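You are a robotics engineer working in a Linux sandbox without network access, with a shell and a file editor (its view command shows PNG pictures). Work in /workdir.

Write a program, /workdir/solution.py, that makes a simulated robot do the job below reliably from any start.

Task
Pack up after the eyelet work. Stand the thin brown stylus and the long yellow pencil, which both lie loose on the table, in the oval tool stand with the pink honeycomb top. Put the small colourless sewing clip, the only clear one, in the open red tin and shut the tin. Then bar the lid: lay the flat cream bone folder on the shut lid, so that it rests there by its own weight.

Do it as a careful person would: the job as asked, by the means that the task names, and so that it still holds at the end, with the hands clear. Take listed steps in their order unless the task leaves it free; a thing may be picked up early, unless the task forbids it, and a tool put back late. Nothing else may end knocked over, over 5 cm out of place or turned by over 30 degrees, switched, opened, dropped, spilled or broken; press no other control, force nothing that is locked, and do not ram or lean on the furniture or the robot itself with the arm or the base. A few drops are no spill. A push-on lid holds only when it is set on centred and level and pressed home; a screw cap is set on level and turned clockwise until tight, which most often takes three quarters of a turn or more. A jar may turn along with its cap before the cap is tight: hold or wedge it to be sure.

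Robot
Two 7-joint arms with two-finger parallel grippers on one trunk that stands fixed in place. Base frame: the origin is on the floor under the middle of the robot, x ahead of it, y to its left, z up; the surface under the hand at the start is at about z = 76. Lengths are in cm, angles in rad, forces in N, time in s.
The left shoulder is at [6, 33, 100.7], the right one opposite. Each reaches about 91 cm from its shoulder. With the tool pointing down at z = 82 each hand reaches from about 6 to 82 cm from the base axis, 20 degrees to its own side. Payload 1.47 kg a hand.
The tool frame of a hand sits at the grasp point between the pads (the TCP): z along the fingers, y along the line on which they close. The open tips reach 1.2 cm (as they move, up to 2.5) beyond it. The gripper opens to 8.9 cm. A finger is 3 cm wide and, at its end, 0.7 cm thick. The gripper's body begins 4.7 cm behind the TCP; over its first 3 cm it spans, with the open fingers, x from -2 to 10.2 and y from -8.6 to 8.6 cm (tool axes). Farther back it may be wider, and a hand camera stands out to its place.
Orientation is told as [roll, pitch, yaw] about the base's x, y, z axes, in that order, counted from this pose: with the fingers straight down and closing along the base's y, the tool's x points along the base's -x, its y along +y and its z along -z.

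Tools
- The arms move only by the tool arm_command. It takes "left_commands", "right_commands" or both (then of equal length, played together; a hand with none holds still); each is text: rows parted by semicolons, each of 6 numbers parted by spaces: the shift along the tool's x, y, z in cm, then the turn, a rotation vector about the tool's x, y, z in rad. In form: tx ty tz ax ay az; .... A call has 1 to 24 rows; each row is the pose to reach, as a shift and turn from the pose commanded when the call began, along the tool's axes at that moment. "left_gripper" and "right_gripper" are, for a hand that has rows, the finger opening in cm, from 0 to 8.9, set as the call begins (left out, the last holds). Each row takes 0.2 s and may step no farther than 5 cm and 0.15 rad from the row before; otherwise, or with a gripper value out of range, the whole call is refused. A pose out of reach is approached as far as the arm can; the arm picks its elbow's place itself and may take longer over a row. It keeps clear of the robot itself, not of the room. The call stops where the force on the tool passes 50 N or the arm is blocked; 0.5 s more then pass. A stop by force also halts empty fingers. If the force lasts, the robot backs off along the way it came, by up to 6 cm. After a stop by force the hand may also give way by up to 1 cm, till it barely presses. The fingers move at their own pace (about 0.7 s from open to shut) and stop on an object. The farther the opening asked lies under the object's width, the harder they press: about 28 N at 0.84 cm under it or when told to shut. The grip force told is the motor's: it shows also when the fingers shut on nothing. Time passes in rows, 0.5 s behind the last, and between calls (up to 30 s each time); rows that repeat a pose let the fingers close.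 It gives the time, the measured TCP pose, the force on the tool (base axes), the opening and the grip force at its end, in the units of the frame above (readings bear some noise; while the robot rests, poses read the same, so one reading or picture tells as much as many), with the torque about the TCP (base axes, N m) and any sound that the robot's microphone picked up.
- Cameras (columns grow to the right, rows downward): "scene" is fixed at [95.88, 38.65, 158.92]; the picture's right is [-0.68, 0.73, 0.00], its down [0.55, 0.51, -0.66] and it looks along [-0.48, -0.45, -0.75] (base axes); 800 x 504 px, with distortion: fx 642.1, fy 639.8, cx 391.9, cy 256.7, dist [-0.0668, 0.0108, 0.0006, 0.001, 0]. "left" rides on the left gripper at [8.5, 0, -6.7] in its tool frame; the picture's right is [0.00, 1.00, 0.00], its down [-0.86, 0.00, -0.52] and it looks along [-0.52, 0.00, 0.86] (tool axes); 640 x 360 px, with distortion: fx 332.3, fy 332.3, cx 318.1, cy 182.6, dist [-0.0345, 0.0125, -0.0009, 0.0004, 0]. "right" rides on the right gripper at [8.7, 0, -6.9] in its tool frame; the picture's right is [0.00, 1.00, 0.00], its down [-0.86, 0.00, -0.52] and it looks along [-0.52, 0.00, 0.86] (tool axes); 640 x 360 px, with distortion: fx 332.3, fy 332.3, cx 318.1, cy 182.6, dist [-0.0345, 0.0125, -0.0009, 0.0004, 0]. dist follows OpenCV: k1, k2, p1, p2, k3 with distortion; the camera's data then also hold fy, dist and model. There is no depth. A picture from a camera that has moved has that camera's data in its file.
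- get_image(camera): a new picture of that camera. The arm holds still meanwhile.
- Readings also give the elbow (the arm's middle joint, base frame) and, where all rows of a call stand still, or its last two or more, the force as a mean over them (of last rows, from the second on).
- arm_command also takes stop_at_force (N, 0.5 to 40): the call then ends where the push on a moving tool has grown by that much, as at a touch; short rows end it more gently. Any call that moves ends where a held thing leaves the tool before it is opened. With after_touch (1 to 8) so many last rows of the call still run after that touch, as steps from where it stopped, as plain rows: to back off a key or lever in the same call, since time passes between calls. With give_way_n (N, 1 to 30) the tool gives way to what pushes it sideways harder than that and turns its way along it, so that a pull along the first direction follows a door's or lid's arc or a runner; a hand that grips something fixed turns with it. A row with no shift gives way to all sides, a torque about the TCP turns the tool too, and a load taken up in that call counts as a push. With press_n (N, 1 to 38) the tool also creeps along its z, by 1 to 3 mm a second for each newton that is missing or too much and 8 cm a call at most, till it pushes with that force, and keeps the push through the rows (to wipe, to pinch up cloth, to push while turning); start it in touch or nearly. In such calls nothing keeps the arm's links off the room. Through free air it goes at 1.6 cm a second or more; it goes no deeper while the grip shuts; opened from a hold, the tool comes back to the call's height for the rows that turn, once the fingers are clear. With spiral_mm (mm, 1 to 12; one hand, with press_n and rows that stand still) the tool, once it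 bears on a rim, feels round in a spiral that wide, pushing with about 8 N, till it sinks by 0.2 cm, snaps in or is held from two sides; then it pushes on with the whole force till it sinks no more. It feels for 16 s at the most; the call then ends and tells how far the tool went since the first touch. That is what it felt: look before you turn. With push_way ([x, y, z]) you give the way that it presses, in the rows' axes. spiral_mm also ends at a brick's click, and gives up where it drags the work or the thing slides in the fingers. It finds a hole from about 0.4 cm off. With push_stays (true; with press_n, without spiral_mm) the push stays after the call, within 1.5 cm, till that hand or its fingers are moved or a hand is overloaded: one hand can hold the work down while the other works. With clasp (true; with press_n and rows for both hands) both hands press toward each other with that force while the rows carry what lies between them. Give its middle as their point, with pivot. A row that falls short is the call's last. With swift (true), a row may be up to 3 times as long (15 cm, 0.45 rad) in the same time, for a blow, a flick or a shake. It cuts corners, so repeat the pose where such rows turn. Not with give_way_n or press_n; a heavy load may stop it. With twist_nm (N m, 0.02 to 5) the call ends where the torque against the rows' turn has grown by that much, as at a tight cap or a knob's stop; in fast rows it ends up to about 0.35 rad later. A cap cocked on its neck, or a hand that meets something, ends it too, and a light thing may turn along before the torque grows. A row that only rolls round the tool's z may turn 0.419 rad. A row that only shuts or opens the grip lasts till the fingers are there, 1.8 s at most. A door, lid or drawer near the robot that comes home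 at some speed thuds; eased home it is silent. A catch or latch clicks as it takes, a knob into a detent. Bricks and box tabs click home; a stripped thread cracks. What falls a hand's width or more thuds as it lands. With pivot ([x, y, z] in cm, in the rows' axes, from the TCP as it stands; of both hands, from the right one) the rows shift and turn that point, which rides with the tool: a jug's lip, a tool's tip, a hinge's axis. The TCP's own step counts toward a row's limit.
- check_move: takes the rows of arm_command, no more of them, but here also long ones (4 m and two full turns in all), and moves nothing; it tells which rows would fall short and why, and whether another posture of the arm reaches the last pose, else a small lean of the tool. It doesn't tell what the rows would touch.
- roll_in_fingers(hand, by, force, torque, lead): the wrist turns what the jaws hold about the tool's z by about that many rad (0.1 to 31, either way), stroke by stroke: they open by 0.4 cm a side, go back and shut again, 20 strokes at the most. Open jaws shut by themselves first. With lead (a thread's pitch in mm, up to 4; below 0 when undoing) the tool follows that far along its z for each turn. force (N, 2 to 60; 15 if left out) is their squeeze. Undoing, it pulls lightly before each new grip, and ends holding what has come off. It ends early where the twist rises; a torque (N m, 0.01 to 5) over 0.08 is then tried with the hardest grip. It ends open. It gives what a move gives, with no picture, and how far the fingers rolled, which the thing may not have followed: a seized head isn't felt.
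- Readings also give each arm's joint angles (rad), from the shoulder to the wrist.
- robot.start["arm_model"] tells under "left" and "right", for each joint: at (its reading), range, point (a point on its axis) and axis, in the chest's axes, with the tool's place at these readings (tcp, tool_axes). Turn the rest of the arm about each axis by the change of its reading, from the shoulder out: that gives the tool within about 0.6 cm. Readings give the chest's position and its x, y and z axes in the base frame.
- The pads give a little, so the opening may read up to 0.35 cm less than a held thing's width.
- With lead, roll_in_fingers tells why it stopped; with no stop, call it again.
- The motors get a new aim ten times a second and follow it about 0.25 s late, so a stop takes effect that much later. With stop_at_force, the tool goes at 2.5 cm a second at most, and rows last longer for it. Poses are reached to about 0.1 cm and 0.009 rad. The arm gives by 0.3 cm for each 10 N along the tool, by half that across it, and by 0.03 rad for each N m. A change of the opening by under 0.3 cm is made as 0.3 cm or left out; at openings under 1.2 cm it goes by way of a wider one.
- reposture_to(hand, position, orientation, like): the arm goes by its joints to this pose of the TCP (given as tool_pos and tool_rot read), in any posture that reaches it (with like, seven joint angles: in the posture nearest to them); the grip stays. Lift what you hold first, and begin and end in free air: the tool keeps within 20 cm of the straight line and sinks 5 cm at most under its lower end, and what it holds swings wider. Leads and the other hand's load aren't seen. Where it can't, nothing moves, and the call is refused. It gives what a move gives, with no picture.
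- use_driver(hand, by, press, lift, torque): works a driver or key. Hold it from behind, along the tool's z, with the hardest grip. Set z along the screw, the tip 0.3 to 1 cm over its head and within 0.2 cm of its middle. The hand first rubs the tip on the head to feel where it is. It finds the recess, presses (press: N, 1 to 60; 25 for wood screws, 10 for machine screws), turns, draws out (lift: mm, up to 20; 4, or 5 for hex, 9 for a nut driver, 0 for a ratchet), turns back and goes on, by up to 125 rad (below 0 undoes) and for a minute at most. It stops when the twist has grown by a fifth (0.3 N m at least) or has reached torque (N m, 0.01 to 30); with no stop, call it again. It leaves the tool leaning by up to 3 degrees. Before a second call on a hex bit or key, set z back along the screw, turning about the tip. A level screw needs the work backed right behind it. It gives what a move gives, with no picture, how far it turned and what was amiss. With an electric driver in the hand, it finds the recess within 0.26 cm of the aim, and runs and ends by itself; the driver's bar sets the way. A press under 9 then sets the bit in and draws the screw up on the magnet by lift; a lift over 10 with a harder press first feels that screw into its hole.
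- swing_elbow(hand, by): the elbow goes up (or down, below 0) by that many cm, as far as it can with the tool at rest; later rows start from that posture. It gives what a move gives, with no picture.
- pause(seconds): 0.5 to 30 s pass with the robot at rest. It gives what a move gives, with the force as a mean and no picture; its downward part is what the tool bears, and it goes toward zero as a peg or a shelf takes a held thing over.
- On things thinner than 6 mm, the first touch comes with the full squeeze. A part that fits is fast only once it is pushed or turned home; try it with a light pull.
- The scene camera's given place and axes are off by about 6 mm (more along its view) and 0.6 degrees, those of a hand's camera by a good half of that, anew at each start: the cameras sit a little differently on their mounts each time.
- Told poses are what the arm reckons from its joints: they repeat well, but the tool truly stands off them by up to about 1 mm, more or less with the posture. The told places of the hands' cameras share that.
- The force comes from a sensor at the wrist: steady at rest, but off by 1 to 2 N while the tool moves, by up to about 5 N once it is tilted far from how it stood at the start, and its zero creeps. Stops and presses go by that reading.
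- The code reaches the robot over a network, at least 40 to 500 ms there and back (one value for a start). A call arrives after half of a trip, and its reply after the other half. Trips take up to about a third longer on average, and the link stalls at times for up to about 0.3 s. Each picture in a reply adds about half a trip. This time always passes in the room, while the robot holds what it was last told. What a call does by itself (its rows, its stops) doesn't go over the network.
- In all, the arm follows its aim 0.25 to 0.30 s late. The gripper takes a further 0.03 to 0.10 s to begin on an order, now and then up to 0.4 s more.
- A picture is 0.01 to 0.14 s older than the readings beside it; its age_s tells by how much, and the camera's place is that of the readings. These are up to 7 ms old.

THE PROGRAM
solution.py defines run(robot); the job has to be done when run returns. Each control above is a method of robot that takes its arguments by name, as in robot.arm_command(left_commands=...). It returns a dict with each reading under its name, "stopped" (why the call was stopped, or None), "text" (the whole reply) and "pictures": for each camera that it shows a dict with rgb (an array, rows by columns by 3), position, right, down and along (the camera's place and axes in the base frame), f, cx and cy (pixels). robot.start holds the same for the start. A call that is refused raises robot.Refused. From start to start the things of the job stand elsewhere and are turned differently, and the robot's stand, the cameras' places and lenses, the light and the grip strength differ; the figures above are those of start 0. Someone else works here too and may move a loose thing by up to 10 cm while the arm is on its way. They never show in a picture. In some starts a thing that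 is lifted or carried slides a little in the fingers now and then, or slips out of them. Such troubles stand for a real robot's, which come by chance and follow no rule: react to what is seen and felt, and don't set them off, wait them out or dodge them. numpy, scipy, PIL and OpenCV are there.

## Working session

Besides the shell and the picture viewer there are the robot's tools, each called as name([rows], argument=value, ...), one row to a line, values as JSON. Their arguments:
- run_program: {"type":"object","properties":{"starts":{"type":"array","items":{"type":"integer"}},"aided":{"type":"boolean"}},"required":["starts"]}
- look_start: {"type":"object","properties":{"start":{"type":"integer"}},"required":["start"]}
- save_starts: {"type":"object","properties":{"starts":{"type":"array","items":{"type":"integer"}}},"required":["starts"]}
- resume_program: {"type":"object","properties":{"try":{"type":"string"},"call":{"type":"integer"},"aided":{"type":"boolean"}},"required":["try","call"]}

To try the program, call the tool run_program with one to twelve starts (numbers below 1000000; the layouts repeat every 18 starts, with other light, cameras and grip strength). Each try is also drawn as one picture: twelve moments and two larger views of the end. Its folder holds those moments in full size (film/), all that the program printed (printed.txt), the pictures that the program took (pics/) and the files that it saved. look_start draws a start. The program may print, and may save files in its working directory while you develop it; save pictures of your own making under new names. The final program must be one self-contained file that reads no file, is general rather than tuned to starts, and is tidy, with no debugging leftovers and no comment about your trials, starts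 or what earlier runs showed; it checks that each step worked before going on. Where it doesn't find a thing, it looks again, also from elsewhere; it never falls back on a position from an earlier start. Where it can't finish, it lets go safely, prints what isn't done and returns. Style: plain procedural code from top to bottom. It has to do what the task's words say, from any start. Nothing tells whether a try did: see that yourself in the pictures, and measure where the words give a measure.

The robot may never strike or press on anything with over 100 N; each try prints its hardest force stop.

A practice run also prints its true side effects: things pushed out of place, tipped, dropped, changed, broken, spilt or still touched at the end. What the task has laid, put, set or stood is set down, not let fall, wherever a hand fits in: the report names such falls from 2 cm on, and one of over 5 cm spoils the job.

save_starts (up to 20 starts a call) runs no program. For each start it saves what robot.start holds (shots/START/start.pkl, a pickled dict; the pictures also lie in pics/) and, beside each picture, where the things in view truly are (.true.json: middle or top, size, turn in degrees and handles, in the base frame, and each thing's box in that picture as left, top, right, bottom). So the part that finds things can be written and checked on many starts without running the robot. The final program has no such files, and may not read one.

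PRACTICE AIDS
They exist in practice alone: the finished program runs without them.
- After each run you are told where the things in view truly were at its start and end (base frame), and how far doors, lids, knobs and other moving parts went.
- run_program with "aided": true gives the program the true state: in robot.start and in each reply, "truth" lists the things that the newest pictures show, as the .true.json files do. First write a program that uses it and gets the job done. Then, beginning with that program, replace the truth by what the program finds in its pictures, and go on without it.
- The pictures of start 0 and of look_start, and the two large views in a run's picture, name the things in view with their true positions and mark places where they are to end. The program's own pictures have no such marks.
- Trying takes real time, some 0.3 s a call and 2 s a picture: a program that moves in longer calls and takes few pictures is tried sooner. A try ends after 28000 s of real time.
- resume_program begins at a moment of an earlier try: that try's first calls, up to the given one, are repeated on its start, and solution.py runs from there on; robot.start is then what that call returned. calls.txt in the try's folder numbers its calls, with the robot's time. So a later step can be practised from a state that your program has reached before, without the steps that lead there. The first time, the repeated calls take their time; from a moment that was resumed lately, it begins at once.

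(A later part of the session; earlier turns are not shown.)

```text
truly, at the end (base frame, cm): pencil middle [54.6, -0.8, 83.9], turned 178.0 degrees; tool stand middle [55.0, 2.0, 77.7], turned -90.0 degrees; embossing stylus middle [55.4, 2.7, 82.3], turned -160.0 degrees; eyelet tin middle [50.0, 19.9, 76.5], turned -90.0 degrees; tin lid middle [50.0, 19.9, 77.2], turned to 0.3 degrees (shut 0.0, open 115.0); bone folder middle [50.1, 20.0, 77.5], turned -135.0 degrees; rubber stamp middle [65.0, -46.0, 79.2], turned -80.0 degrees; title card middle [65.0, -58.0, 76.0], turned -94.0 degrees
truly, parts that move: tin lid turns from 0 (shut) to 115 (open) degrees: 115 at the start, -0 to 115 on the way, 0.3 at the end; clip jaw turns from 0 (shut) to 32 (open) degrees: -0 at the start, -0 to 2.8 on the way, 2.8 at the end; clip jaw turns from 0 (shut) to 32 (open) degrees: -0 at the start, -0 to -0 on the way, -0 at the end; clip jaw turns from 0 (shut) to 32 (open) degrees: 2 at the start, 2 to 2 on the way, 2 at the end; booklet cover turns from 0 (shut) to 178 (open) degrees: -0 at the start, -0 to -0 on the way, -0 at the end; tag end turns from 0 (shut) to 80 (open) degrees: 0 at the start, 0 to 0 on the way, -0 at the end; clip jaw turns from 0 (shut) to 32 (open) degrees: -0 at the start, -0 to -0 on the way, -0 at the end; clip jaw turns from 0 (shut) to 32 (open) degrees: -0 at the start, -0 to -0 on the way, -0 at the end
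 0.41  0.49] w 8.88 F [-1.7, 0.2, 0.5] J [ 0.56  0.33  0.29  2.08 -0.43  0.11  0.34]   
  PIC p35_folder_on_lid-look offset [ 0.63  0.06 -0.58] real 846
     match ('shut tin', array([49.97, 19.8 ,  1.57]), 0.72)
     recognise ('shut tin', array([49.97, 19.8 ,  1.57]), ([50.0, 19.9, 76.5], -90.0, 0))
     match ('folder', array([49.97, 19.97,  3.92]), 0.95)
     recognise ('folder', array([49.97, 19.97,  3.92]), ([50.1, 20.0, 77.5], -135.0, 0))
Done: lay the folder on the lid
   481.6 rod_stands/look/travel/move r 3 [46.61 15.73 98.5   0.88  0.41  0.49] w 8.88 F [-1.1, 0.4, 0.4] J [ 0.43  0.21  0.45  2.03 -0.25  0.28  0.18]   
   484.6 rod_stands/look/travel/move r 10 [ 54.92 -11.23 103.92   0.42   0.4    0.18] w 8.88 F [-1.3, 0.0, -0.2] J [ 0.13 -0.12  0.28  2.12  0.06  0.69 -0.04]   
  PIC p36_rod_stands-look offset [ 0.63  0.06 -0.58] real 853
   487.9 rod_stands/look/travel/move r 8 [ 42.33   6.37 103.9    0.83   0.3    0.32] w 8.88 F [-1.2, 0.2, 0.4] J [ 0.33 -0.13  0.47  2.12  0.09  0.7  -0.07]   
  PIC p37_rod_stands-look offset [ 0.63  0.06 -0.58] real 856
     match ('stand', array([54.93,  2.02,  1.57]), 1.3)
     fit_lattice (array([54.94,  2.06,  1.56]), -0.5, 0.82)
     fit_lattice (array([54.93,  2.2 ,  4.7 ]), -0.19, 0.46)
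     recognise ('stand', array([54.94,  2.06,  1.56]), ([55.0, 2.0, 77.7], -90.0, 0))
     standing_rod ('stylus', (array([54.94,  2.86, 79.4 ]), array([56.54, -0.34, 89.4 ]), np.float32(0.45306367)), ([55.4, 2.7, 82.3], -160.0, 25))
   493.2 rod_stands/look/travel/move r 8 [ 54.96 -11.26 104.     0.42   0.4    0.18] w 8.88 F [-1.1, 0.3, 0.5] J [ 0.14 -0.12  0.27  2.12  0.06  0.7  -0.04]   
  PIC p38_rod_stands-look offset [ 0.63  0.06 -0.58] real 862
   496.5 rod_stands/look/travel/move r 8 [ 42.33   6.37 103.94   0.83   0.3    0.32] w 8.88 F [-0.8, 0.1, 0.4] J [ 0.34 -0.13  0.47  2.12  0.08  0.7  -0.06]   
  PIC p39_rod_stands-look offset [ 0.63  0.06 -0.58] real 866
     match ('stand', array([54.92,  2.01,  1.57]), 1.28)
     fit_lattice (array([54.95,  2.06,  1.56]), -0.48, 0.82)
     fit_lattice (array([54.94,  2.2 ,  4.7 ]), -0.18, 0.46)
     recognise ('stand', array([54.95,  2.06,  1.56]), ([55.0, 2.0, 77.7], -90.0, 0))
     standing_rod ('pencil', (array([54.92, -1.54, 79.4 ]), array([54.44, -0.34, 91.4 ]), np.float32(0.98685247)), ([54.6, -0.8, 83.9], 178.0, 3))
   503.9 park/travel/move r 14 [ 35.02 -37.9   99.91  -0.     0.     0.  ] w 8.88 F [-0.4, -0.1, 0.1] J [-0.11 -0.64 -0.04  2.51 -0.03  1.27 -0.14]

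start 6: the program ran to its end; ended at 391 s after 193 calls; force stops 0; side effects: none; picture: runs/010_start6/film.png
truly, at the start (base frame, cm): pencil middle [37.5, -21.8, 76.4], turned -90.0 degrees; tool stand middle [55.0, -8.0, 77.7], turned -90.0 degrees; embossing stylus middle [36.0, -0.9, 76.3], turned -90.0 degrees; sewing clip middle [51.0, 22.0, 76.3], turned -90.0 degrees; eyelet tin middle [50.0, 10.0, 76.5], turned -90.0 degrees; tin lid middle [50.0, 15.4, 80.4], turned to 115.0 degrees (shut 0.0, open 115.0); bone folder middle [73.6, -16.1, 76.5], turned -174.0 degrees; clip jaw middle [51.0, 21.8, 76.6], turned to -0.0 degrees (shut 0.0, open 32.0); eyelet middle [48.8, 10.0, 76.3], turned -53.0 degrees; eyelet middle [50.0, 12.2, 76.3], turned -53.0 degrees; eyelet middle [50.9, 11.1, 76.3], turned -53.0 degrees; eyelet middle [50.3, 7.8, 76.3], turned -53.0 degrees; eyelet middle [50.7, 8.9, 76.3], turned -53.0 degrees
truly, at the end (base frame, cm): pencil middle [54.8, -10.7, 83.9], turned 165.0 degrees; tool stand middle [55.0, -7.9, 77.7], turned -90.0 degrees; embossing stylus middle [54.4, -5.3, 82.9], turned -171.0 degrees; eyelet tin middle [50.2, 9.7, 76.5], turned -88.0 degrees; tin lid middle [50.2, 9.7, 77.2], turned to 1.0 degrees (shut 0.0, open 115.0); bone folder middle [50.2, 9.8, 77.6], turned -133.0 degrees; plain gift tag middle [63.3, 36.5, 76.0], turned 121.0 degrees; tag end middle [65.6, 37.9, 76.0], turned to 0.0 degrees (shut 0.0, open 80.0); plain gift tag middle [66.0, 46.2, 76.0], turned 38.0 degrees; tag end middle [67.6, 44.1, 76.0], turned to 0.0 degrees (shut 0.0, open 80.0); rubber stamp middle [65.0, -56.0, 79.2], turned -80.0 degrees; album page middle [67.5, 56.5, 76.0], turned -73.0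 degrees
truly, parts that move: tin lid turns from 0 (shut) to 115 (open) degrees: 115 at the start, 0.1 to 115 on the way, 1 at the end; clip jaw turns from 0 (shut) to 32 (open) degrees: -0 at the start, -0 to 2 on the way, -0 at the end; clip jaw turns from 0 (shut) to 32 (open) degrees: -0 at the start, -0 to -0 on the way, -0 at the end; tag end turns from 0 (shut) to 80 (open) degrees: 0 at the start, 0 to 0 on the way, 0 at the end; clip jaw turns from 0 (shut) to 32 (open) degrees: 2 at the start, 2 to 2 on the way, 2 at the end; tag end turns from 0 (shut) to 80 (open) degrees: 0 at the start, 0 to 0 on the way, 0 at the end; tag end turns from 0 (shut) to 80 (open) degrees: 0 at the start, 0 to 0 on the way, 0 at the end; booklet cover turns from 0 (shut) to 178 (open) degrees: -0 at the start, -0 to -0 on the way, -0 at the end
7  0.38  0.38] w 8.88 F [0.0, 0.3, 0.8] J [ 0.62  0.15  0.15  2.24 -0.08  0.21  0.06]   
  PIC p30_folder_on_lid-look offset [ 0.02 -0.02 -0.55] real 729
     match ('shut tin', array([50.09,  9.66,  1.62]), 0.71)
     recognise ('shut tin', array([50.09,  9.66,  1.62]), ([50.2, 9.7, 76.5], -88.0, 0))
     match ('folder', array([50.19,  9.94,  0.82]), 0.91)
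     recognise ('folder', array([50.19,  9.94,  0.82]), ([50.2, 9.8, 77.6], -133.0, 1))
Done: lay the folder on the lid
   373.4 rod_stands/look/travel/move r 3 [47.29  7.35 98.43  0.77  0.39  0.38] w 8.88 F [0.0, 0.3, 0.2] J [ 0.6   0.04  0.18  2.17 -0.02  0.39  0.01]   
   376.1 rod_stands/look/travel/move r 10 [ 55.26 -20.37 104.01   0.25   0.34   0.09] w 8.88 F [0.3, 0.2, 0.7] J [ 0.31 -0.16 -0.06  2.12 -0.01  0.82  0.01]   
  PIC p31_rod_stands-look offset [ 0.02 -0.02 -0.55] real 735
   378.7 rod_stands/look/travel/move r 8 [ 44.94  -0.21 103.86   0.7    0.27   0.22] w 8.88 F [0.1, 0.2, 0.5] J [ 0.52 -0.16  0.17  2.12  0.03  0.82 -0.02]   
  PIC p32_rod_stands-look offset [ 0.02 -0.02 -0.55] real 740
     match ('stand', array([55.  , -7.8 ,  1.57]), 1.12)
     fit_lattice (array([55.  , -7.77,  1.57]), -0.27, 0.85)
     fit_lattice (array([54.98, -7.64,  4.71]), 0.08, 0.45)
     recognise ('stand', array([55.  , -7.77,  1.57]), ([55.0, -7.9, 77.7], -90.0, 0))
     standing_rod ('stylus', (array([54.21, -4.97, 79.4 ]), array([54.01, -4.77, 89.4 ]), np.float32(0.78537524)), ([54.4, -5.3, 82.9], -171.0, 3))
   382.7 rod_stands/look/travel/move r 8 [ 55.34 -20.33 103.83   0.25   0.35   0.09] w 8.88 F [0.1, 0.2, 0.5] J [ 0.29 -0.16 -0.04  2.13 -0.01  0.81  0.  ]   
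  PIC p33_rod_stands-look offset [ 0.02 -0.02 -0.55] real 747
   385.4 rod_stands/look/travel/move r 8 [ 44.83  -0.23 104.01   0.7    0.27   0.23] w 8.88 F [0.1, 0.3, 0.7] J [ 0.51 -0.16  0.18  2.12  0.04  0.82 -0.04]   
  PIC p34_rod_stands-look offset [ 0.02 -0.02 -0.55] real 752
     match ('stand', array([55.  , -7.8 ,  1.57]), 1.15)
     fit_lattice (array([54.99, -7.77,  1.56]), -0.26, 0.85)
     fit_lattice (array([54.97, -7.64,  4.71]), 0.06, 0.45)
     recognise ('stand', array([54.99, -7.77,  1.56]), ([55.0, -7.9, 77.7], -90.0, 0))
     standing_rod ('pencil', (array([ 54.18, -10.16,  79.4 ]), array([ 55.14, -10.4 ,  91.4 ]), np.float32(0.98383445)), ([54.8, -10.7, 83.9], 165.0, 5))
   390.5 park/travel/move r 12 [ 34.91 -37.96  99.89  -0.01  -0.     0.  ] w 8.88 F [0.1, 0.4, 0.5] J [ 0.12 -0.66 -0.24  2.51 -0.14  1.28 -0.02]

start 7: the program ran to its end; ended at 445 s after 233 calls; force stops 0; side effects: none; picture: runs/010_start7/film.png
truly, at the start (base frame, cm): pencil middle [37.5, -26.8, 76.4], turned -90.0 degrees; tool stand middle [55.0, -13.0, 77.7], turned -90.0 degrees; embossing stylus middle [36.0, -5.9, 76.3], turned -90.0 degrees; sewing clip middle [51.0, 17.0, 76.3], turned -90.0 degrees; eyelet tin middle [50.0, 5.0, 76.5], turned -90.0 degrees; tin lid middle [50.0, 10.4, 80.4], turned to 115.0 degrees (shut 0.0, open 115.0); bone folder middle [73.6, -21.1, 76.5], turned -174.0 degrees; clip jaw middle [51.0, 16.8, 76.6], turned to -0.0 degrees (shut 0.0, open 32.0); eyelet middle [50.0, 7.2, 76.3], turned -53.0 degrees; eyelet middle [48.8, 5.0, 76.3], turned -53.0 degrees; eyelet middle [50.9, 6.1, 76.3], turned -53.0 degrees; eyelet middle [50.7, 3.9, 76.3], turned -53.0 degrees; eyelet middle [50.3, 2.8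, 76.3], turned -53.0 degrees; plain gift tag middle [63.3, 31.5, 76.0], turned 121.0 degrees; tag end middle [65.6, 32.9, 76.0], turned to 0.0 degrees (shut 0.0, open 80.0); plain gift tag middle [66.0, 41.2, 76.0], turned 38.0 degrees
truly, at the end (base frame, cm): pencil middle [54.8, -15.9, 83.9], turned 160.0 degrees; tool stand middle [55.0, -13.0, 77.7], turned -91.0 degrees; embossing stylus middle [56.2, -10.0, 82.3], turned 161.0 degrees; eyelet tin middle [50.2, 4.7, 76.5], turned -88.0 degrees; tin lid middle [50.2, 4.7, 77.2], turned to 0.9 degrees (shut 0.0, open 115.0); bone folder middle [50.2, 4.8, 77.6], turned -133.0 degrees; plain gift tag middle [63.3, 31.5, 76.0], turned 121.0 degrees; tag end middle [65.6, 32.9, 76.0], turned to 0.0 degrees (shut 0.0, open 80.0); plain gift tag middle [66.0, 41.2, 76.0], turned 38.0 degrees; tag end middle [67.6, 39.1, 76.0], turned to 0.0 degrees (shut 0.0, open 80.0); album page middle [67.5, 51.5, 76.0], turned -73.0 degrees; rubber stamp middle [65.0, -61.0, 79.2], turned -80.0 degrees
truly, parts that move: tin lid turns from 0 (shut) to 115 (open) degrees: 115 at the start, 0.4 to 115 on the way, 0.9 at the end; clip jaw turns from 0 (shut) to 32 (open) degrees: -0 at the start, -0 to 2 on the way, -0 at the end; tag end turns from 0 (shut) to 80 (open) degrees: 0 at the start, 0 to 0 on the way, 0 at the end; tag end turns from 0 (shut) to 80 (open) degrees: 0 at the start, 0 to 0 on the way, 0 at the end; tag end turns from 0 (shut) to 80 (open) degrees: 0 at the start, 0 to 0 on the way, 0 at the end; clip jaw turns from 0 (shut) to 32 (open) degrees: 2 at the start, 2 to 2 on the way, 2 at the end; booklet cover turns from 0 (shut) to 178 (open) degrees: -0 at the start, -0 to -0 on the way, -0 at the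 end; clip jaw turns from 0 (shut) to 32 (open) degrees: 2.1 at the start, 2.1 to 2.1 on the way, 2.1 at the end
0.2] J [ 0.75  0.08 -0.04  2.3   0.02  0.26 -0.02]   
  PIC p38_folder_on_lid-look offset [-0.7   0.31  0.  ] real 853
     match ('shut tin', array([50.18,  4.82,  1.62]), 0.7)
     recognise ('shut tin', array([50.18,  4.82,  1.62]), ([50.2, 4.7, 76.5], -88.0, 0))
     match ('folder', array([50.16,  4.92,  3.97]), 0.95)
     recognise ('folder', array([50.16,  4.92,  3.97]), ([50.2, 4.8, 77.6], -133.0, 1))
Done: lay the folder on the lid
   427.8 rod_stands/look/travel/move r 3 [47.79  3.22 98.37  0.72  0.37  0.33] w 8.88 F [-0.8, 0.4, 0.0] J [ 0.74 -0.02 -0.03  2.22  0.01  0.45 -0.01]   
   430.4 rod_stands/look/travel/move r 10 [ 55.06 -25.15 103.9    0.16   0.32   0.05] w 8.88 F [-0.4, 0.2, -0.4] J [ 0.43 -0.18 -0.25  2.13 -0.07  0.87  0.06]   
  PIC p39_rod_stands-look offset [-0.7   0.31  0.  ] real 860
   432.9 rod_stands/look/travel/move r 8 [ 46.37  -3.75 103.97   0.63   0.26   0.19] w 8.88 F [-1.2, 0.1, 0.0] J [ 0.7  -0.17 -0.07  2.13 -0.02  0.86  0.01]   
  PIC p40_rod_stands-look offset [-0.7   0.31  0.  ] real 864
     match ('stand', array([ 55.15, -12.69,   1.57]), 1.13)
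     fit_lattice (array([ 55.11, -12.69,   1.56]), -0.06, 0.86)
     fit_lattice (array([ 55.11, -12.54,   4.7 ]), 0.26, 0.46)
     recognise ('stand', array([ 55.11, -12.69,   1.56]), ([55.0, -13.0, 77.7], -91.0, 0))
     standing_rod ('stylus', (array([55.53, -9.89, 79.4 ]), array([58.93, -8.69, 89.4 ]), np.float32(0.7380911)), ([56.2, -10.0, 82.3], 161.0, 26))
   437.4 rod_stands/look/travel/move r 8 [ 55.27 -25.19 103.79   0.16   0.32   0.05] w 8.88 F [-0.4, -0.3, -0.3] J [ 0.45 -0.18 -0.28  2.13 -0.07  0.86  0.04]   
  PIC p41_rod_stands-look offset [-0.7   0.31  0.  ] real 870
   439.9 rod_stands/look/travel/move r 8 [ 46.48  -3.75 103.97   0.63   0.27   0.19] w 8.88 F [-0.7, 0.2, -0.1] J [ 0.65 -0.17 -0.03  2.12 -0.01  0.86  0.01]   
  PIC p42_rod_stands-look offset [-0.7   0.31  0.  ] real 875
     match ('stand', array([ 55.14, -12.69,   1.57]), 1.18)
     fit_lattice (array([ 55.13, -12.67,   1.56]), -0.08, 0.86)
     fit_lattice (array([ 55.12, -12.53,   4.7 ]), 0.25, 0.47)
     recognise ('stand', array([ 55.13, -12.67,   1.56]), ([55.0, -13.0, 77.7], -91.0, 0))
     standing_rod ('pencil', (array([ 54.71, -15.47,  79.4 ]), array([ 55.19, -15.71,  91.4 ]), np.float32(0.9947257)), ([54.8, -15.9, 83.9], 160.0, 3))
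   445.3 park/travel/move r 12 [ 34.87 -38.01  99.85  -0.    -0.     0.01] w 8.88 F [-1.2, -0.2, 0.5] J [ 0.29 -0.69 -0.37  2.5  -0.23  1.31  0.06]

start 8: the program ran to its end; ended at 399 s after 197 calls; force stops 0; side effects: none; picture: runs/010_start8/film.png
truly, at the start (base frame, cm): pencil middle [32.5, -21.8, 76.4], turned -90.0 degrees; tool stand middle [50.0, -8.0, 77.7], turned -90.0 degrees; embossing stylus middle [31.0, -0.9, 76.3], turned -90.0 degrees; sewing clip middle [46.0, 22.0, 76.3], turned -90.0 degrees; eyelet tin middle [45.0, 10.0, 76.5], turned -90.0 degrees; tin lid middle [45.0, 15.4, 80.4], turned to 115.0 degrees (shut 0.0, open 115.0); bone folder middle [68.6, -16.1, 76.5], turned -174.0 degrees; clip jaw middle [46.0, 21.8, 76.6], turned to -0.0 degrees (shut 0.0, open 32.0); eyelet middle [45.0, 12.2, 76.3], turned -53.0 degrees; eyelet middle [45.9, 11.1, 76.3], turned -53.0 degrees; eyelet middle [43.8, 10.0, 76.3], turned -53.0 degrees; eyelet middle [45.7, 8.9, 76.3], turned -53.0 degrees; eyelet middle [45.3, 7.8, 76.3], turned -53.0 degrees; plain gift tag middle [58.3, 36.5, 76.0], turned 121.0 degrees; tag end middle [60.6, 37.9, 76.0], turned to 0.0 degrees (shut 0.0, open 80.0); clip jaw middle [66.9, 5.2, 76.8], turned to 2.0 degrees (shut 0.0, open 32.0)
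truly, at the end (base frame, cm): pencil middle [49.9, -10.8, 83.9], turned 171.0 degrees; tool stand middle [50.0, -8.0, 77.7], turned -90.0 degrees; embossing stylus middle [49.8, -5.4, 82.9], turned -159.0 degrees; eyelet tin middle [45.8, 9.1, 76.5], turned -91.0 degrees; tin lid middle [45.8, 9.1, 77.3], turned to 2.2 degrees (shut 0.0, open 115.0); bone folder middle [68.6, -16.1, 76.5], turned -174.0 degrees; plain gift tag middle [58.3, 36.5, 76.0], turned 121.0 degrees; tag end middle [60.6, 37.9, 76.0], turned to 0.0 degrees (shut 0.0, open 80.0); plain gift tag middle [61.0, 46.2, 76.0], turned 38.0 degrees; tag end middle [62.6, 44.1, 76.0], turned to 0.0 degrees (shut 0.0, open 80.0); rubber stamp middle [60.0, -56.0, 79.2], turned -80.0 degrees; album page middle [62.5, 56.5, 76.0], turned -73.0 degrees; offcut card middle [67.9, -27.1, 76.0], turned 19.0 degrees; pear card middle [67.5, -21.8, 77.6], turned 23.0 degrees; garden photo middle [70.5, 38.5, 76.0], turned -109.0 degrees; ruler middle [71.6, -32.1, 76.2], turned -33.0 degrees
truly, parts that move: tin lid turns from 0 (shut) to 115 (open) degrees: 115 at the start, 2.1 to 115 on the way, 2.2 at the end; clip jaw turns from 0 (shut) to 32 (open) degrees: -0 at the start, -0 to -0 on the way, -0 at the end; tag end turns from 0 (shut) to 80 (open) degrees: 0 at the start, 0 to 0 on the way, 0 at the end; clip jaw turns from 0 (shut) to 32 (open) degrees: 2 at the start, 2 to 2 on the way, 2 at the end; clip jaw turns from 0 (shut) to 32 (open) degrees: -0 at the start, -0 to 2 on the way, -0 at the end; tag end turns from 0 (shut) to 80 (open) degrees: 0 at the start, 0 to 0 on the way, 0 at the end; tag end turns from 0 (shut) to 80 (open) degrees: 0 at the start, 0 to 0 on the way, 0 at the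 end; booklet cover turns from 0 (shut) to 178 (open) degrees: -0 at the start, -0 to -0 on the way, -0 at the end
4  0.25 -0.16] w 8.88 F [0.2, 0.1, 0.5] J [ 1.1  -0.14 -0.57  2.48 -0.14  0.49  0.1 ]   
  PIC p33_tin_is_shut-look offset [-0.06  0.11 -0.4 ] real 755
     match ('open tin', array([53.2 , 10.85,  3.21]), 0.44)
     recognise ('open tin', None, ([45.8, 9.1, 76.5], -91.0, 0))
     match ('shut tin', array([45.71,  9.09,  1.54]), 0.87)
     recognise ('shut tin', array([45.71,  9.09,  1.54]), ([45.8, 9.1, 76.5], -91.0, 0))
   384.2 rod_stands/look/travel/move l 3 [45.3   9.42 96.35 -0.54  0.25 -0.16] w 8.88 F [0.1, 0.3, 0.2] J [ 1.07 -0.26 -0.52  2.39 -0.2   0.69  0.14]   
   386.2 rod_stands/look/travel/move l 7 [ 38.39  -6.12 103.78  -0.88   0.23  -0.27] w 8.88 F [0.0, 0.1, 0.1] J [ 1.23 -0.17 -0.33  2.13 -0.09  0.82  0.07]   
  PIC p34_rod_stands-look offset [-0.06  0.11 -0.4 ] real 763
   388.2 rod_stands/look/travel/move l 6 [ 55.39   3.74 103.82  -0.54   0.46  -0.27] w 8.88 F [-0.3, 0.3, 0.5] J [ 1.11 -0.04 -0.57  2.08 -0.03  0.56  0.02]   
  PIC p35_rod_stands-look offset [-0.06  0.11 -0.4 ] real 767
     match ('stand', array([50.  , -8.13,  1.56]), 1.23)
     fit_lattice (array([50.06, -8.12,  1.56]), -0.32, 0.85)
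     fit_lattice (array([50.05, -7.97,  4.71]), -0.05, 0.47)
     recognise ('stand', array([50.06, -8.12,  1.56]), ([50.0, -8.0, 77.7], -90.0, 0))
     standing_rod ('stylus', (array([48.87, -6.11, 79.4 ]), array([50.47, -4.51, 89.4 ]), np.float32(0.42382655)), ([49.8, -5.4, 82.9], -159.0, 4))
   392.2 rod_stands/look/travel/move l 6 [ 38.4   -6.16 103.92  -0.87   0.23  -0.27] w 8.88 F [0.0, 0.1, 0.4] J [ 1.23 -0.17 -0.33  2.13 -0.09  0.82  0.07]   
  PIC p36_rod_stands-look offset [-0.06  0.11 -0.4 ] real 775
   394.3 rod_stands/look/travel/move l 6 [ 55.49   3.64 103.75  -0.54   0.45  -0.27] w 8.88 F [-0.1, 0.4, 0.6] J [ 1.1  -0.03 -0.56  2.07 -0.01  0.57  0.01]   
  PIC p37_rod_stands-look offset [-0.06  0.11 -0.4 ] real 778
     match ('stand', array([49.99, -8.13,  1.56]), 1.16)
     fit_lattice (array([50.04, -8.12,  1.56]), -0.35, 0.85)
     fit_lattice (array([50.03, -7.96,  4.71]), -0.07, 0.47)
     recognise ('stand', array([50.04, -8.12,  1.56]), ([50.0, -8.0, 77.7], -90.0, 0))
     standing_rod ('pencil', (array([ 49.61, -11.31,  79.4 ]), array([ 49.85, -10.35,  91.4 ]), np.float32(0.9819131)), ([49.9, -10.8, 83.9], 171.0, 4))
   399.4 park/travel/move l 12 [34.93 38.01 99.96 -0.    0.   -0.  ] w 8.88 F [0.2, 0.1, 0.3] J [ 0.61 -0.8  -0.59  2.49 -0.42  1.38  0.25]   
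Not done: shut the tin
Not done: lay the folder on the lid

start 9: the program ran to its end; ended at 915 s after 414 calls; force stops 0; side effects: card pear was pushed out of place; picture: runs/010_start9/film.png
truly, at the start (base frame, cm): pencil middle [32.5, -16.8, 76.4], turned -90.0 degrees; tool stand middle [50.0, -3.0, 77.7], turned -90.0 degrees; embossing stylus middle [31.0, 4.1, 76.3], turned -90.0 degrees; sewing clip middle [46.0, 27.0, 76.3], turned -90.0 degrees; eyelet tin middle [45.0, 15.0, 76.5], turned -90.0 degrees; tin lid middle [45.0, 20.4, 80.4], turned to 115.0 degrees (shut 0.0, open 115.0); bone folder middle [68.6, -11.1, 76.5], turned -174.0 degrees; clip jaw middle [46.0, 26.8, 76.6], turned to -0.0 degrees (shut 0.0, open 32.0); eyelet middle [45.0, 17.2, 76.3], turned -53.0 degrees; eyelet middle [45.9, 16.1, 76.3], turned -53.0 degrees; eyelet middle [43.8, 15.0, 76.3], turned -53.0 degrees; eyelet middle [45.7, 13.9, 76.3], turned -53.0 degrees; eyelet middle [45.3, 12.8, 76.3], turned -53.0 degrees; plain gift tag middle [58.3, 41.5, 76.0], turned 121.0 degrees; tag end middle [60.6, 42.9, 76.0], turned to 0.0 degrees (shut 0.0, open 80.0); clip jaw middle [66.9, 10.2, 76.8], turned to 2.0 degrees (shut 0.0, open 32.0)
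truly, at the end (base frame, cm): pencil middle [49.7, -5.8, 83.9], turned 176.0 degrees; tool stand middle [50.0, -3.0, 77.7], turned -90.0 degrees; embossing stylus middle [49.3, -0.4, 82.9], turned -155.0 degrees; sewing clip middle [40.8, 26.2, 76.3], turned -37.0 degrees; eyelet tin middle [45.1, 14.9, 76.5], turned -90.0 degrees; tin lid middle [45.1, 14.9, 77.1], turned to -0.0 degrees (shut 0.0, open 115.0); bone folder middle [45.0, 15.0, 77.5], turned -135.0 degrees; clip jaw middle [41.0, 26.1, 76.6], turned to -0.0 degrees (shut 0.0, open 32.0); plain gift tag middle [58.3, 41.5, 76.0], turned 121.0 degrees; tag end middle [60.6, 42.9, 76.0], turned to 0.0 degrees (shut 0.0, open 80.0); rubber stamp middle [60.0, -51.0, 79.2], turned -80.0 degrees; plain gift tag middle [61.0, 51.2, 76.0], turned 38.0 degrees; tag end middle [62.6, 49.1, 76.0], turned to 0.0 degrees (shut 0.0, open 80.0); title card middle [60.0, -63.0, 76.0], turned -94.0 degrees; garden photo middle [70.5, 43.5, 76.0], turned -109.0 degrees; offcut card middle [67.9, -22.1, 76.0], turned 19.0 degrees
truly, parts that move: tin lid turns from 0 (shut) to 115 (open) degrees: 115 at the start, -0 to 115 on the way, -0 at the end; clip jaw turns from 0 (shut) to 32 (open) degrees: -0 at the start, -0 to -0 on the way, -0 at the end; tag end turns from 0 (shut) to 80 (open) degrees: 0 at the start, 0 to 0 on the way, -0 at the end; clip jaw turns from 0 (shut) to 32 (open) degrees: 2 at the start, 2 to 2 on the way, 2 at the end; clip jaw turns from 0 (shut) to 32 (open) degrees: -0 at the start, -0 to 2 on the way, -0 at the end; booklet cover turns from 0 (shut) to 178 (open) degrees: -0 at the start, -0 to -0 on the way, -0 at the end; pliers handle turns from 0 (shut) to 8 (open) degrees: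 -0 at the start, -0 to -0 on the way, -0 at the end; clip jaw turns from 0 (shut) to 32 (open) degrees: -0 at the start, -0 to -0 on the way, -0 at the end
d-guesses-look offset [ 0.07 -0.09 -0.14] real 3186
     match ('pencil', array([52.19, -7.19,  2.71]), 0.53)
   884.1 stand_rod/find/look/travel/move r 4 [46.44 -3.47 99.68  1.31  0.36  0.2 ] w 8.88 F [0.3, 0.1, -0.2] J [ 0.66 -0.18 -0.02  2.3  -0.1   0.61 -0.59]   
   885.6 stand_rod/find/look/travel/move r 1 [46.46 -3.41 97.93  1.31  0.37  0.2 ] w 8.88 F [0.1, 0.0, 0.0] J [ 0.66 -0.15 -0.01  2.33 -0.11  0.56 -0.58]   
  PIC p70_stand_rod-find-look offset [ 0.07 -0.09 -0.14] real 3193
     match ('pencil', array([51.09, -8.73,  2.06]), 0.59)
     recognise ('pencil', array([50.68, -7.95,  2.06]), ([49.7, -5.8, 83.9], 177.0, 3))
     laying_place [40.14 -5.    1.62]
     plan ('left', (-3, 3.141592653589793, 0.15), array([40.14, -5.  ,  1.62]))
   892.2 stand_rod/lay_rod/pinch/travel/park/travel/move r 16 [ 34.97 -37.99  99.9    0.    -0.     0.  ] w 8.88 F [0.1, -0.4, -0.6] J [ 0.16 -0.66 -0.27  2.51 -0.17  1.28 -0.  ]   
   896.2 stand_rod/lay_rod/pinch/travel/move l 16 [ 52.49 -11.57  96.2   -1.09   0.07  -0.13] w 2.09 F [-0.8, 0.1, 0.6] J [ 1.37  0.68 -0.9   1.39  0.62  1.22 -0.67]   
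   902.3 stand_rod/lay_rod/pinch/travel/move l 5 [ 52.61 -11.65  84.1   -1.09   0.07  -0.13] w 2.09 F [-0.6, 0.2, 1.7] J [ 1.34  0.8  -0.79  1.54  0.74  0.96 -0.76] stopped in row  
Trouble: the hand met something on its way down
   904.2 rod_stands/look/travel/move l 5 [ 52.5  -11.55  96.28  -1.09   0.07  -0.14] w 2.09 F [-0.6, 0.0, 0.6] J [ 1.36  0.66 -0.88  1.4   0.61  1.2  -0.66]   
   906.5 rod_stands/look/travel/move l 7 [ 38.19  -7.73 103.94  -0.9    0.24  -0.3 ] w 8.88 F [-1.3, -0.1, 0.5] J [ 2.02 -0.29 -1.03  2.11 -0.37  0.82  0.27]   
  PIC p71_rod_stands-look offset [-0.87  0.68  0.49] real 3225
   909.6 rod_stands/look/travel/move l 8 [ 52.23   9.73 104.04  -0.46   0.34  -0.17] w 8.88 F [-1.0, 0.1, 0.8] J [ 1.73 -0.39 -1.13  2.1  -0.51  0.87  0.36]   
  PIC p72_rod_stands-look offset [-0.87  0.68  0.49] real 3230
     match ('stand', array([50.11, -2.9 ,  1.57]), 1.14)
     fit_lattice (array([50.16, -2.87,  1.57]), -0.32, 0.87)
     fit_lattice (array([50.15, -2.74,  4.71]), 0.06, 0.48)
     recognise ('stand', array([50.16, -2.87,  1.57]), ([50.0, -3.0, 77.7], -90.0, 0))
     standing_rod ('pencil', (array([49.35, -6.47, 79.4 ]), array([49.83, -5.27, 91.4 ]), np.float32(0.99447215)), ([49.7, -5.8, 83.9], 176.0, 4))
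   915.1 park/travel/move l 10 [35.03 37.95 99.92 -0.    0.01 -0.  ] w 8.88 F [-0.5, 0.1, 0.3] J [ 0.95 -1.02 -0.78  2.46 -0.64  1.53  0.49]

start 10: the program ran to its end; ended at 441 s after 216 calls; force stops 0; side effects: strip tipped; scrap manila tipped; chad tipped; strip was pushed out of place; chad was pushed out of place; scrap manila was pushed out of place; picture: runs/010_start10/film.png
truly, at the start (base frame, cm): pencil middle [47.5, -16.7, 76.4], turned -90.0 degrees; tool stand middle [65.0, -3.0, 77.7], turned -90.0 degrees; embossing stylus middle [46.0, 4.1, 76.3], turned -90.0 degrees; sewing clip middle [61.0, 27.0, 76.3], turned -90.0 degrees; eyelet tin middle [60.0, 15.0, 76.5], turned -90.0 degrees; tin lid middle [60.0, 20.4, 80.4], turned to 115.0 degrees (shut 0.0, open 115.0); bone folder middle [83.6, -11.1, 76.5], turned -174.0 degrees; eyelet middle [60.3, 12.8, 76.3], turned -53.0 degrees; eyelet middle [60.7, 13.9, 76.3], turned -53.0 degrees; eyelet middle [58.8, 15.0, 76.3], turned -53.0 degrees; eyelet middle [60.9, 16.1, 76.3], turned -53.0 degrees; eyelet middle [60.0, 17.2, 76.3], turned -53.0 degrees; clip jaw middle [61.0, 26.8, 76.6], turned to -0.0 degrees (shut 0.0, open 32.0); pear card middle [82.5, -16.8, 77.6], turned 23.0 degrees
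truly, at the end (base frame, cm): pencil middle [63.6, -7.4, 83.6], turned 151.0 degrees; tool stand middle [65.3, -3.4, 77.7], turned -96.0 degrees; embossing stylus middle [65.3, -2.7, 82.4], turned 170.0 degrees; sewing clip middle [61.0, 27.0, 76.3], turned -90.0 degrees; eyelet tin middle [60.1, 15.0, 76.5], turned -90.0 degrees; tin lid middle [60.1, 15.0, 77.1], turned to -0.0 degrees (shut 0.0, open 115.0); bone folder middle [60.4, 14.9, 77.5], turned -179.0 degrees; clip jaw middle [61.0, 26.8, 76.6], turned to -0.0 degrees (shut 0.0, open 32.0)
truly, parts that move: tin lid turns from 0 (shut) to 115 (open) degrees: 115 at the start, -0 to 115 on the way, -0 at the end; clip jaw turns from 0 (shut) to 32 (open) degrees: -0 at the start, -0 to 2 on the way, -0 at the end; clip jaw turns from 0 (shut) to 32 (open) degrees: -0 at the start, -0 to -0 on the way, -0 at the end; clip jaw turns from 0 (shut) to 32 (open) degrees: 2 at the start, 2 to 2 on the way, 2 at the end; booklet cover turns from 0 (shut) to 178 (open) degrees: -0 at the start, -0 to -0 on the way, -0 at the end; pliers handle turns from 0 (shut) to 8 (open) degrees: -0 at the start, -0 to -0 on the way, -0 at the end; tag end turns from 0 (shut) to 80 (open) degrees: 0 at the start, 0 to 0 on the way, -0 at the end; tag end turns from 0 (shut) to 80 (open) degrees: 0 at the start, 0 to 0 on the way, 0 at the end
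-2.13 98.44 -1.01  0.32 -0.51] w 2.0 F [-0.5, 0.4, -1.2] J [ 0.72  0.46 -0.3   1.6   0.71  0.69 -0.99]   
  MOVED pencil [64.3, -6.7, 83.9] 165.0 -> [63.5, -7.5, 83.6] 151.0 17
  MOVED embossing stylus [65.0, -2.3, 82.4] 172.0 -> [65.5, -2.9, 82.5] 159.0 27
   424.0 stand_rod/lay_rod/pinch/travel/move l 6 [66.4  -1.74 86.04 -1.01  0.33 -0.51] w 2.0 F [-0.1, 1.6, 0.0] J [ 0.64  0.62 -0.18  1.67  0.93  0.47 -1.25] stopped in row  
Trouble: the hand met something on its way down
   425.7 rod_stands/look/travel/move l 5 [66.31 -1.85 98.33 -1.01  0.32 -0.51] w 2.0 F [-0.9, 0.3, -1.2] J [ 0.69  0.46 -0.28  1.6   0.7   0.68 -1.  ]   
   427.6 rod_stands/look/travel/move l 6 [ 50.2   -5.85 103.67  -0.72   0.43  -0.38] w 8.89 F [-1.3, -0.1, -0.9] J [ 1.12  0.01 -0.4   2.07  0.    0.5  -0.01]   
  PIC p40_rod_stands-look offset [-0.16 -0.13  0.39] real 837
   429.8 rod_stands/look/travel/move l 6 [ 60.8   11.59 103.61  -0.37   0.52  -0.2 ] w 8.89 F [-1.2, -0.2, -1.5] J [ 0.91  0.01 -0.53  2.06  0.01  0.52 -0.  ]   
  PIC p41_rod_stands-look offset [-0.16 -0.13  0.39] real 841
     match ('stand', array([65.3 , -3.21,  1.46]), 1.24)
     fit_lattice (array([65.35, -3.18,  1.46]), -0.43, 0.85)
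     fit_lattice (array([65.35, -3.04,  4.6 ]), -0.15, 0.49)
     recognise ('stand', array([65.35, -3.18,  1.46]), ([65.3, -3.4, 77.7], -96.0, 0))
     standing_rod ('stylus', (array([65.52, -1.59, 79.4 ]), array([65.32, -5.19, 89.4 ]), np.float32(0.7737578)), ([65.3, -2.7, 82.4], 170.0, 23))
   433.4 rod_stands/look/travel/move l 6 [ 50.31  -5.97 103.63  -0.72   0.43  -0.38] w 8.89 F [-0.7, 0.4, -1.0] J [ 1.04  0.01 -0.32  2.06  0.    0.5   0.  ]   
  PIC p42_rod_stands-look offset [-0.16 -0.13  0.39] real 849
   435.6 rod_stands/look/travel/move l 6 [ 61.08  11.44 103.62  -0.37   0.53  -0.21] w 8.89 F [-1.0, 0.0, -1.2] J [ 0.83  0.02 -0.46  2.05  0.02  0.5  -0.02]   
  PIC p43_rod_stands-look offset [-0.16 -0.13  0.39] real 854
     match ('stand', array([65.34, -3.21,  1.46]), 1.25)
     fit_lattice (array([65.39, -3.17,  1.46]), -0.4, 0.85)
     fit_lattice (array([65.4 , -3.02,  4.61]), -0.14, 0.49)
     recognise ('stand', array([65.39, -3.17,  1.46]), ([65.3, -3.4, 77.7], -96.0, 0))
     standing_rod ('pencil', (array([65.  , -6.75, 79.4 ]), array([61.88, -8.67, 91.4 ]), np.float32(0.7956956)), ([63.6, -7.4, 83.6], 151.0, 16))
   440.8 park/travel/move l 12 [34.95 37.97 99.89 -0.    0.   -0.  ] w 8.89 F [-0.1, -0.8, -1.1] J [ 0.45 -0.74 -0.48  2.5  -0.33  1.33  0.15]

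start 11: the program ran to its end; ended at 473 s after 271 calls; force stops 0; side effects: none; picture: runs/010_start11/film.png
truly, at the start (base frame, cm): pencil middle [37.5, -21.7, 76.4], turned -90.0 degrees; tool stand middle [55.0, -8.0, 77.7], turned -90.0 degrees; embossing stylus middle [36.0, -0.9, 76.3], turned -90.0 degrees; sewing clip middle [51.0, 22.0, 76.3], turned -90.0 degrees; eyelet tin middle [50.0, 10.0, 76.5], turned -90.0 degrees; tin lid middle [50.0, 15.4, 80.4], turned to 115.0 degrees (shut 0.0, open 115.0); bone folder middle [73.6, -16.1, 76.5], turned -174.0 degrees; clip jaw middle [51.0, 21.8, 76.6], turned to -0.0 degrees (shut 0.0, open 32.0); eyelet middle [50.0, 12.2, 76.3], turned -53.0 degrees; eyelet middle [48.8, 10.0, 76.3], turned -53.0 degrees; eyelet middle [50.9, 11.1, 76.3], turned -53.0 degrees; eyelet middle [50.7, 8.9, 76.3], turned -53.0 degrees; eyelet middle [50.3, 7.8, 76.3], turned -53.0 degrees; plain gift tag middle [63.2, 36.5, 76.0], turned 121.0 degrees; tag end middle [65.6, 37.9, 76.0], turned to 0.0 degrees (shut 0.0, open 80.0); clip jaw middle [71.9, 5.2, 76.8], turned to 2.0 degrees (shut 0.0, open 32.0)
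truly, at the end (base frame, cm): pencil middle [55.0, -10.6, 83.9], turned 163.0 degrees; tool stand middle [55.0, -7.9, 77.7], turned -90.0 degrees; embossing stylus middle [54.1, -5.6, 82.9], turned 176.0 degrees; sewing clip middle [50.9, 22.1, 76.3], turned -80.0 degrees; eyelet tin middle [50.0, 10.0, 76.5], turned -90.0 degrees; tin lid middle [50.0, 15.4, 80.4], turned to 115.0 degrees (shut 0.0, open 115.0); bone folder middle [73.6, -16.1, 76.5], turned -174.0 degrees; clip jaw middle [51.0, 21.9, 76.6], turned to -0.0 degrees (shut 0.0, open 32.0); plain gift tag middle [63.2, 36.5, 76.0], turned 121.0 degrees; eyelet middle [50.0, 12.2, 76.3], turned -53.0 degrees; tag end middle [65.6, 37.9, 76.0], turned to 0.0 degrees (shut 0.0, open 80.0); eyelet middle [48.8, 10.0, 76.3], turned -53.0 degrees; eyelet middle [50.9, 11.1, 76.3], turned -53.0 degrees; plain gift tag middle [66.0, 46.2, 76.0], turned 38.0 degrees; eyelet middle [50.7, 8.9, 76.3], turned -53.0 degrees; tag end middle [67.6, 44.1, 76.0], turned to 0.0 degrees (shut 0.0, open 80.0)
truly, parts that move: tin lid turns from 0 (shut) to 115 (open) degrees: 115 at the start, 115 to 115 on the way, 115 at the end; clip jaw turns from 0 (shut) to 32 (open) degrees: -0 at the start, -0 to 0.1 on the way, -0 at the end; tag end turns from 0 (shut) to 80 (open) degrees: 0 at the start, 0 to 0 on the way, 0 at the end; clip jaw turns from 0 (shut) to 32 (open) degrees: 2 at the start, 2 to 2 on the way, 2 at the end; clip jaw turns from 0 (shut) to 32 (open) degrees: -0 at the start, -0 to 2 on the way, -0 at the end; tag end turns from 0 (shut) to 80 (open) degrees: 0 at the start, 0 to 0 on the way, 0 at the end; tag end turns from 0 (shut) to 80 (open) degrees: 0 at the start, 0 to 0 on the way, 0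 at the end; booklet cover turns from 0 (shut) to 178 (open) degrees: -0 at the start, -0 to -0 on the way, -0 at the end
w 8.88 F [-0.1, -0.4, -0.1] J [ 0.74 -0.06 -0.26  2.45 -0.04  0.39  0.04]   
  PIC p43_clip_in_tin-find-look offset [0.01 0.3  0.19] real 891
     match ('open tin', array([49.96, 10.1 ,  1.58]), 1.25)
     fit_rim (array([49.94, 10.04,  1.57]), 0.37)
     recognise ('open tin', array([49.94, 10.04,  1.57]), ([50.0, 10.0, 76.5], -90.0, 0))
     clip_at_tin (None, ([50.9, 22.1, 76.3], -80.0, 0))
   457.6 rod_stands/look/travel/move l 2 [48.8  10.66 95.95 -0.48  0.32 -0.17] w 8.88 F [-0.4, -0.5, -0.3] J [ 0.72 -0.17 -0.24  2.37 -0.07  0.58  0.05]   
   459.6 rod_stands/look/travel/move l 7 [ 42.4   -5.31 103.99  -0.81   0.28  -0.3 ] w 8.88 F [-0.2, -0.2, -0.3] J [ 0.88 -0.12 -0.06  2.11 -0.01  0.74  0.01]   
  PIC p44_rod_stands-look offset [0.01 0.3  0.19] real 897
   461.7 rod_stands/look/travel/move l 6 [ 58.72   5.15 103.55  -0.49   0.51  -0.28] w 8.88 F [-0.5, -0.2, 0.1] J [ 0.69  0.03 -0.21  2.05  0.02  0.48 -0.02]   
  PIC p45_rod_stands-look offset [0.01 0.3  0.19] real 901
     match ('stand', array([54.95, -7.76,  1.57]), 1.18)
     fit_lattice (array([55.  , -7.78,  1.57]), -0.36, 0.85)
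     fit_lattice (array([54.99, -7.63,  4.72]), -0.06, 0.49)
     recognise ('stand', array([55.  , -7.78,  1.57]), ([55.0, -7.9, 77.7], -90.0, 0))
     standing_rod ('stylus', (array([54.59, -5.39, 79.4 ]), array([53.39, -5.59, 89.4 ]), np.float32(0.49391574)), ([54.1, -5.6, 82.9], 176.0, 6))
   465.8 rod_stands/look/travel/move l 6 [ 42.08  -5.34 103.9   -0.81   0.29  -0.3 ] w 8.88 F [0.2, 0.3, -0.3] J [ 0.94 -0.13 -0.12  2.12 -0.04  0.74  0.03]   
  PIC p46_rod_stands-look offset [0.01 0.3  0.19] real 908
   467.8 rod_stands/look/travel/move l 6 [ 58.57   5.04 103.48  -0.49   0.51  -0.28] w 8.88 F [-0.2, -0.5, 0.0] J [ 0.75  0.03 -0.27  2.05  0.03  0.48 -0.02]   
  PIC p47_rod_stands-look offset [0.01 0.3  0.19] real 911
     match ('stand', array([54.92, -7.83,  1.57]), 1.17)
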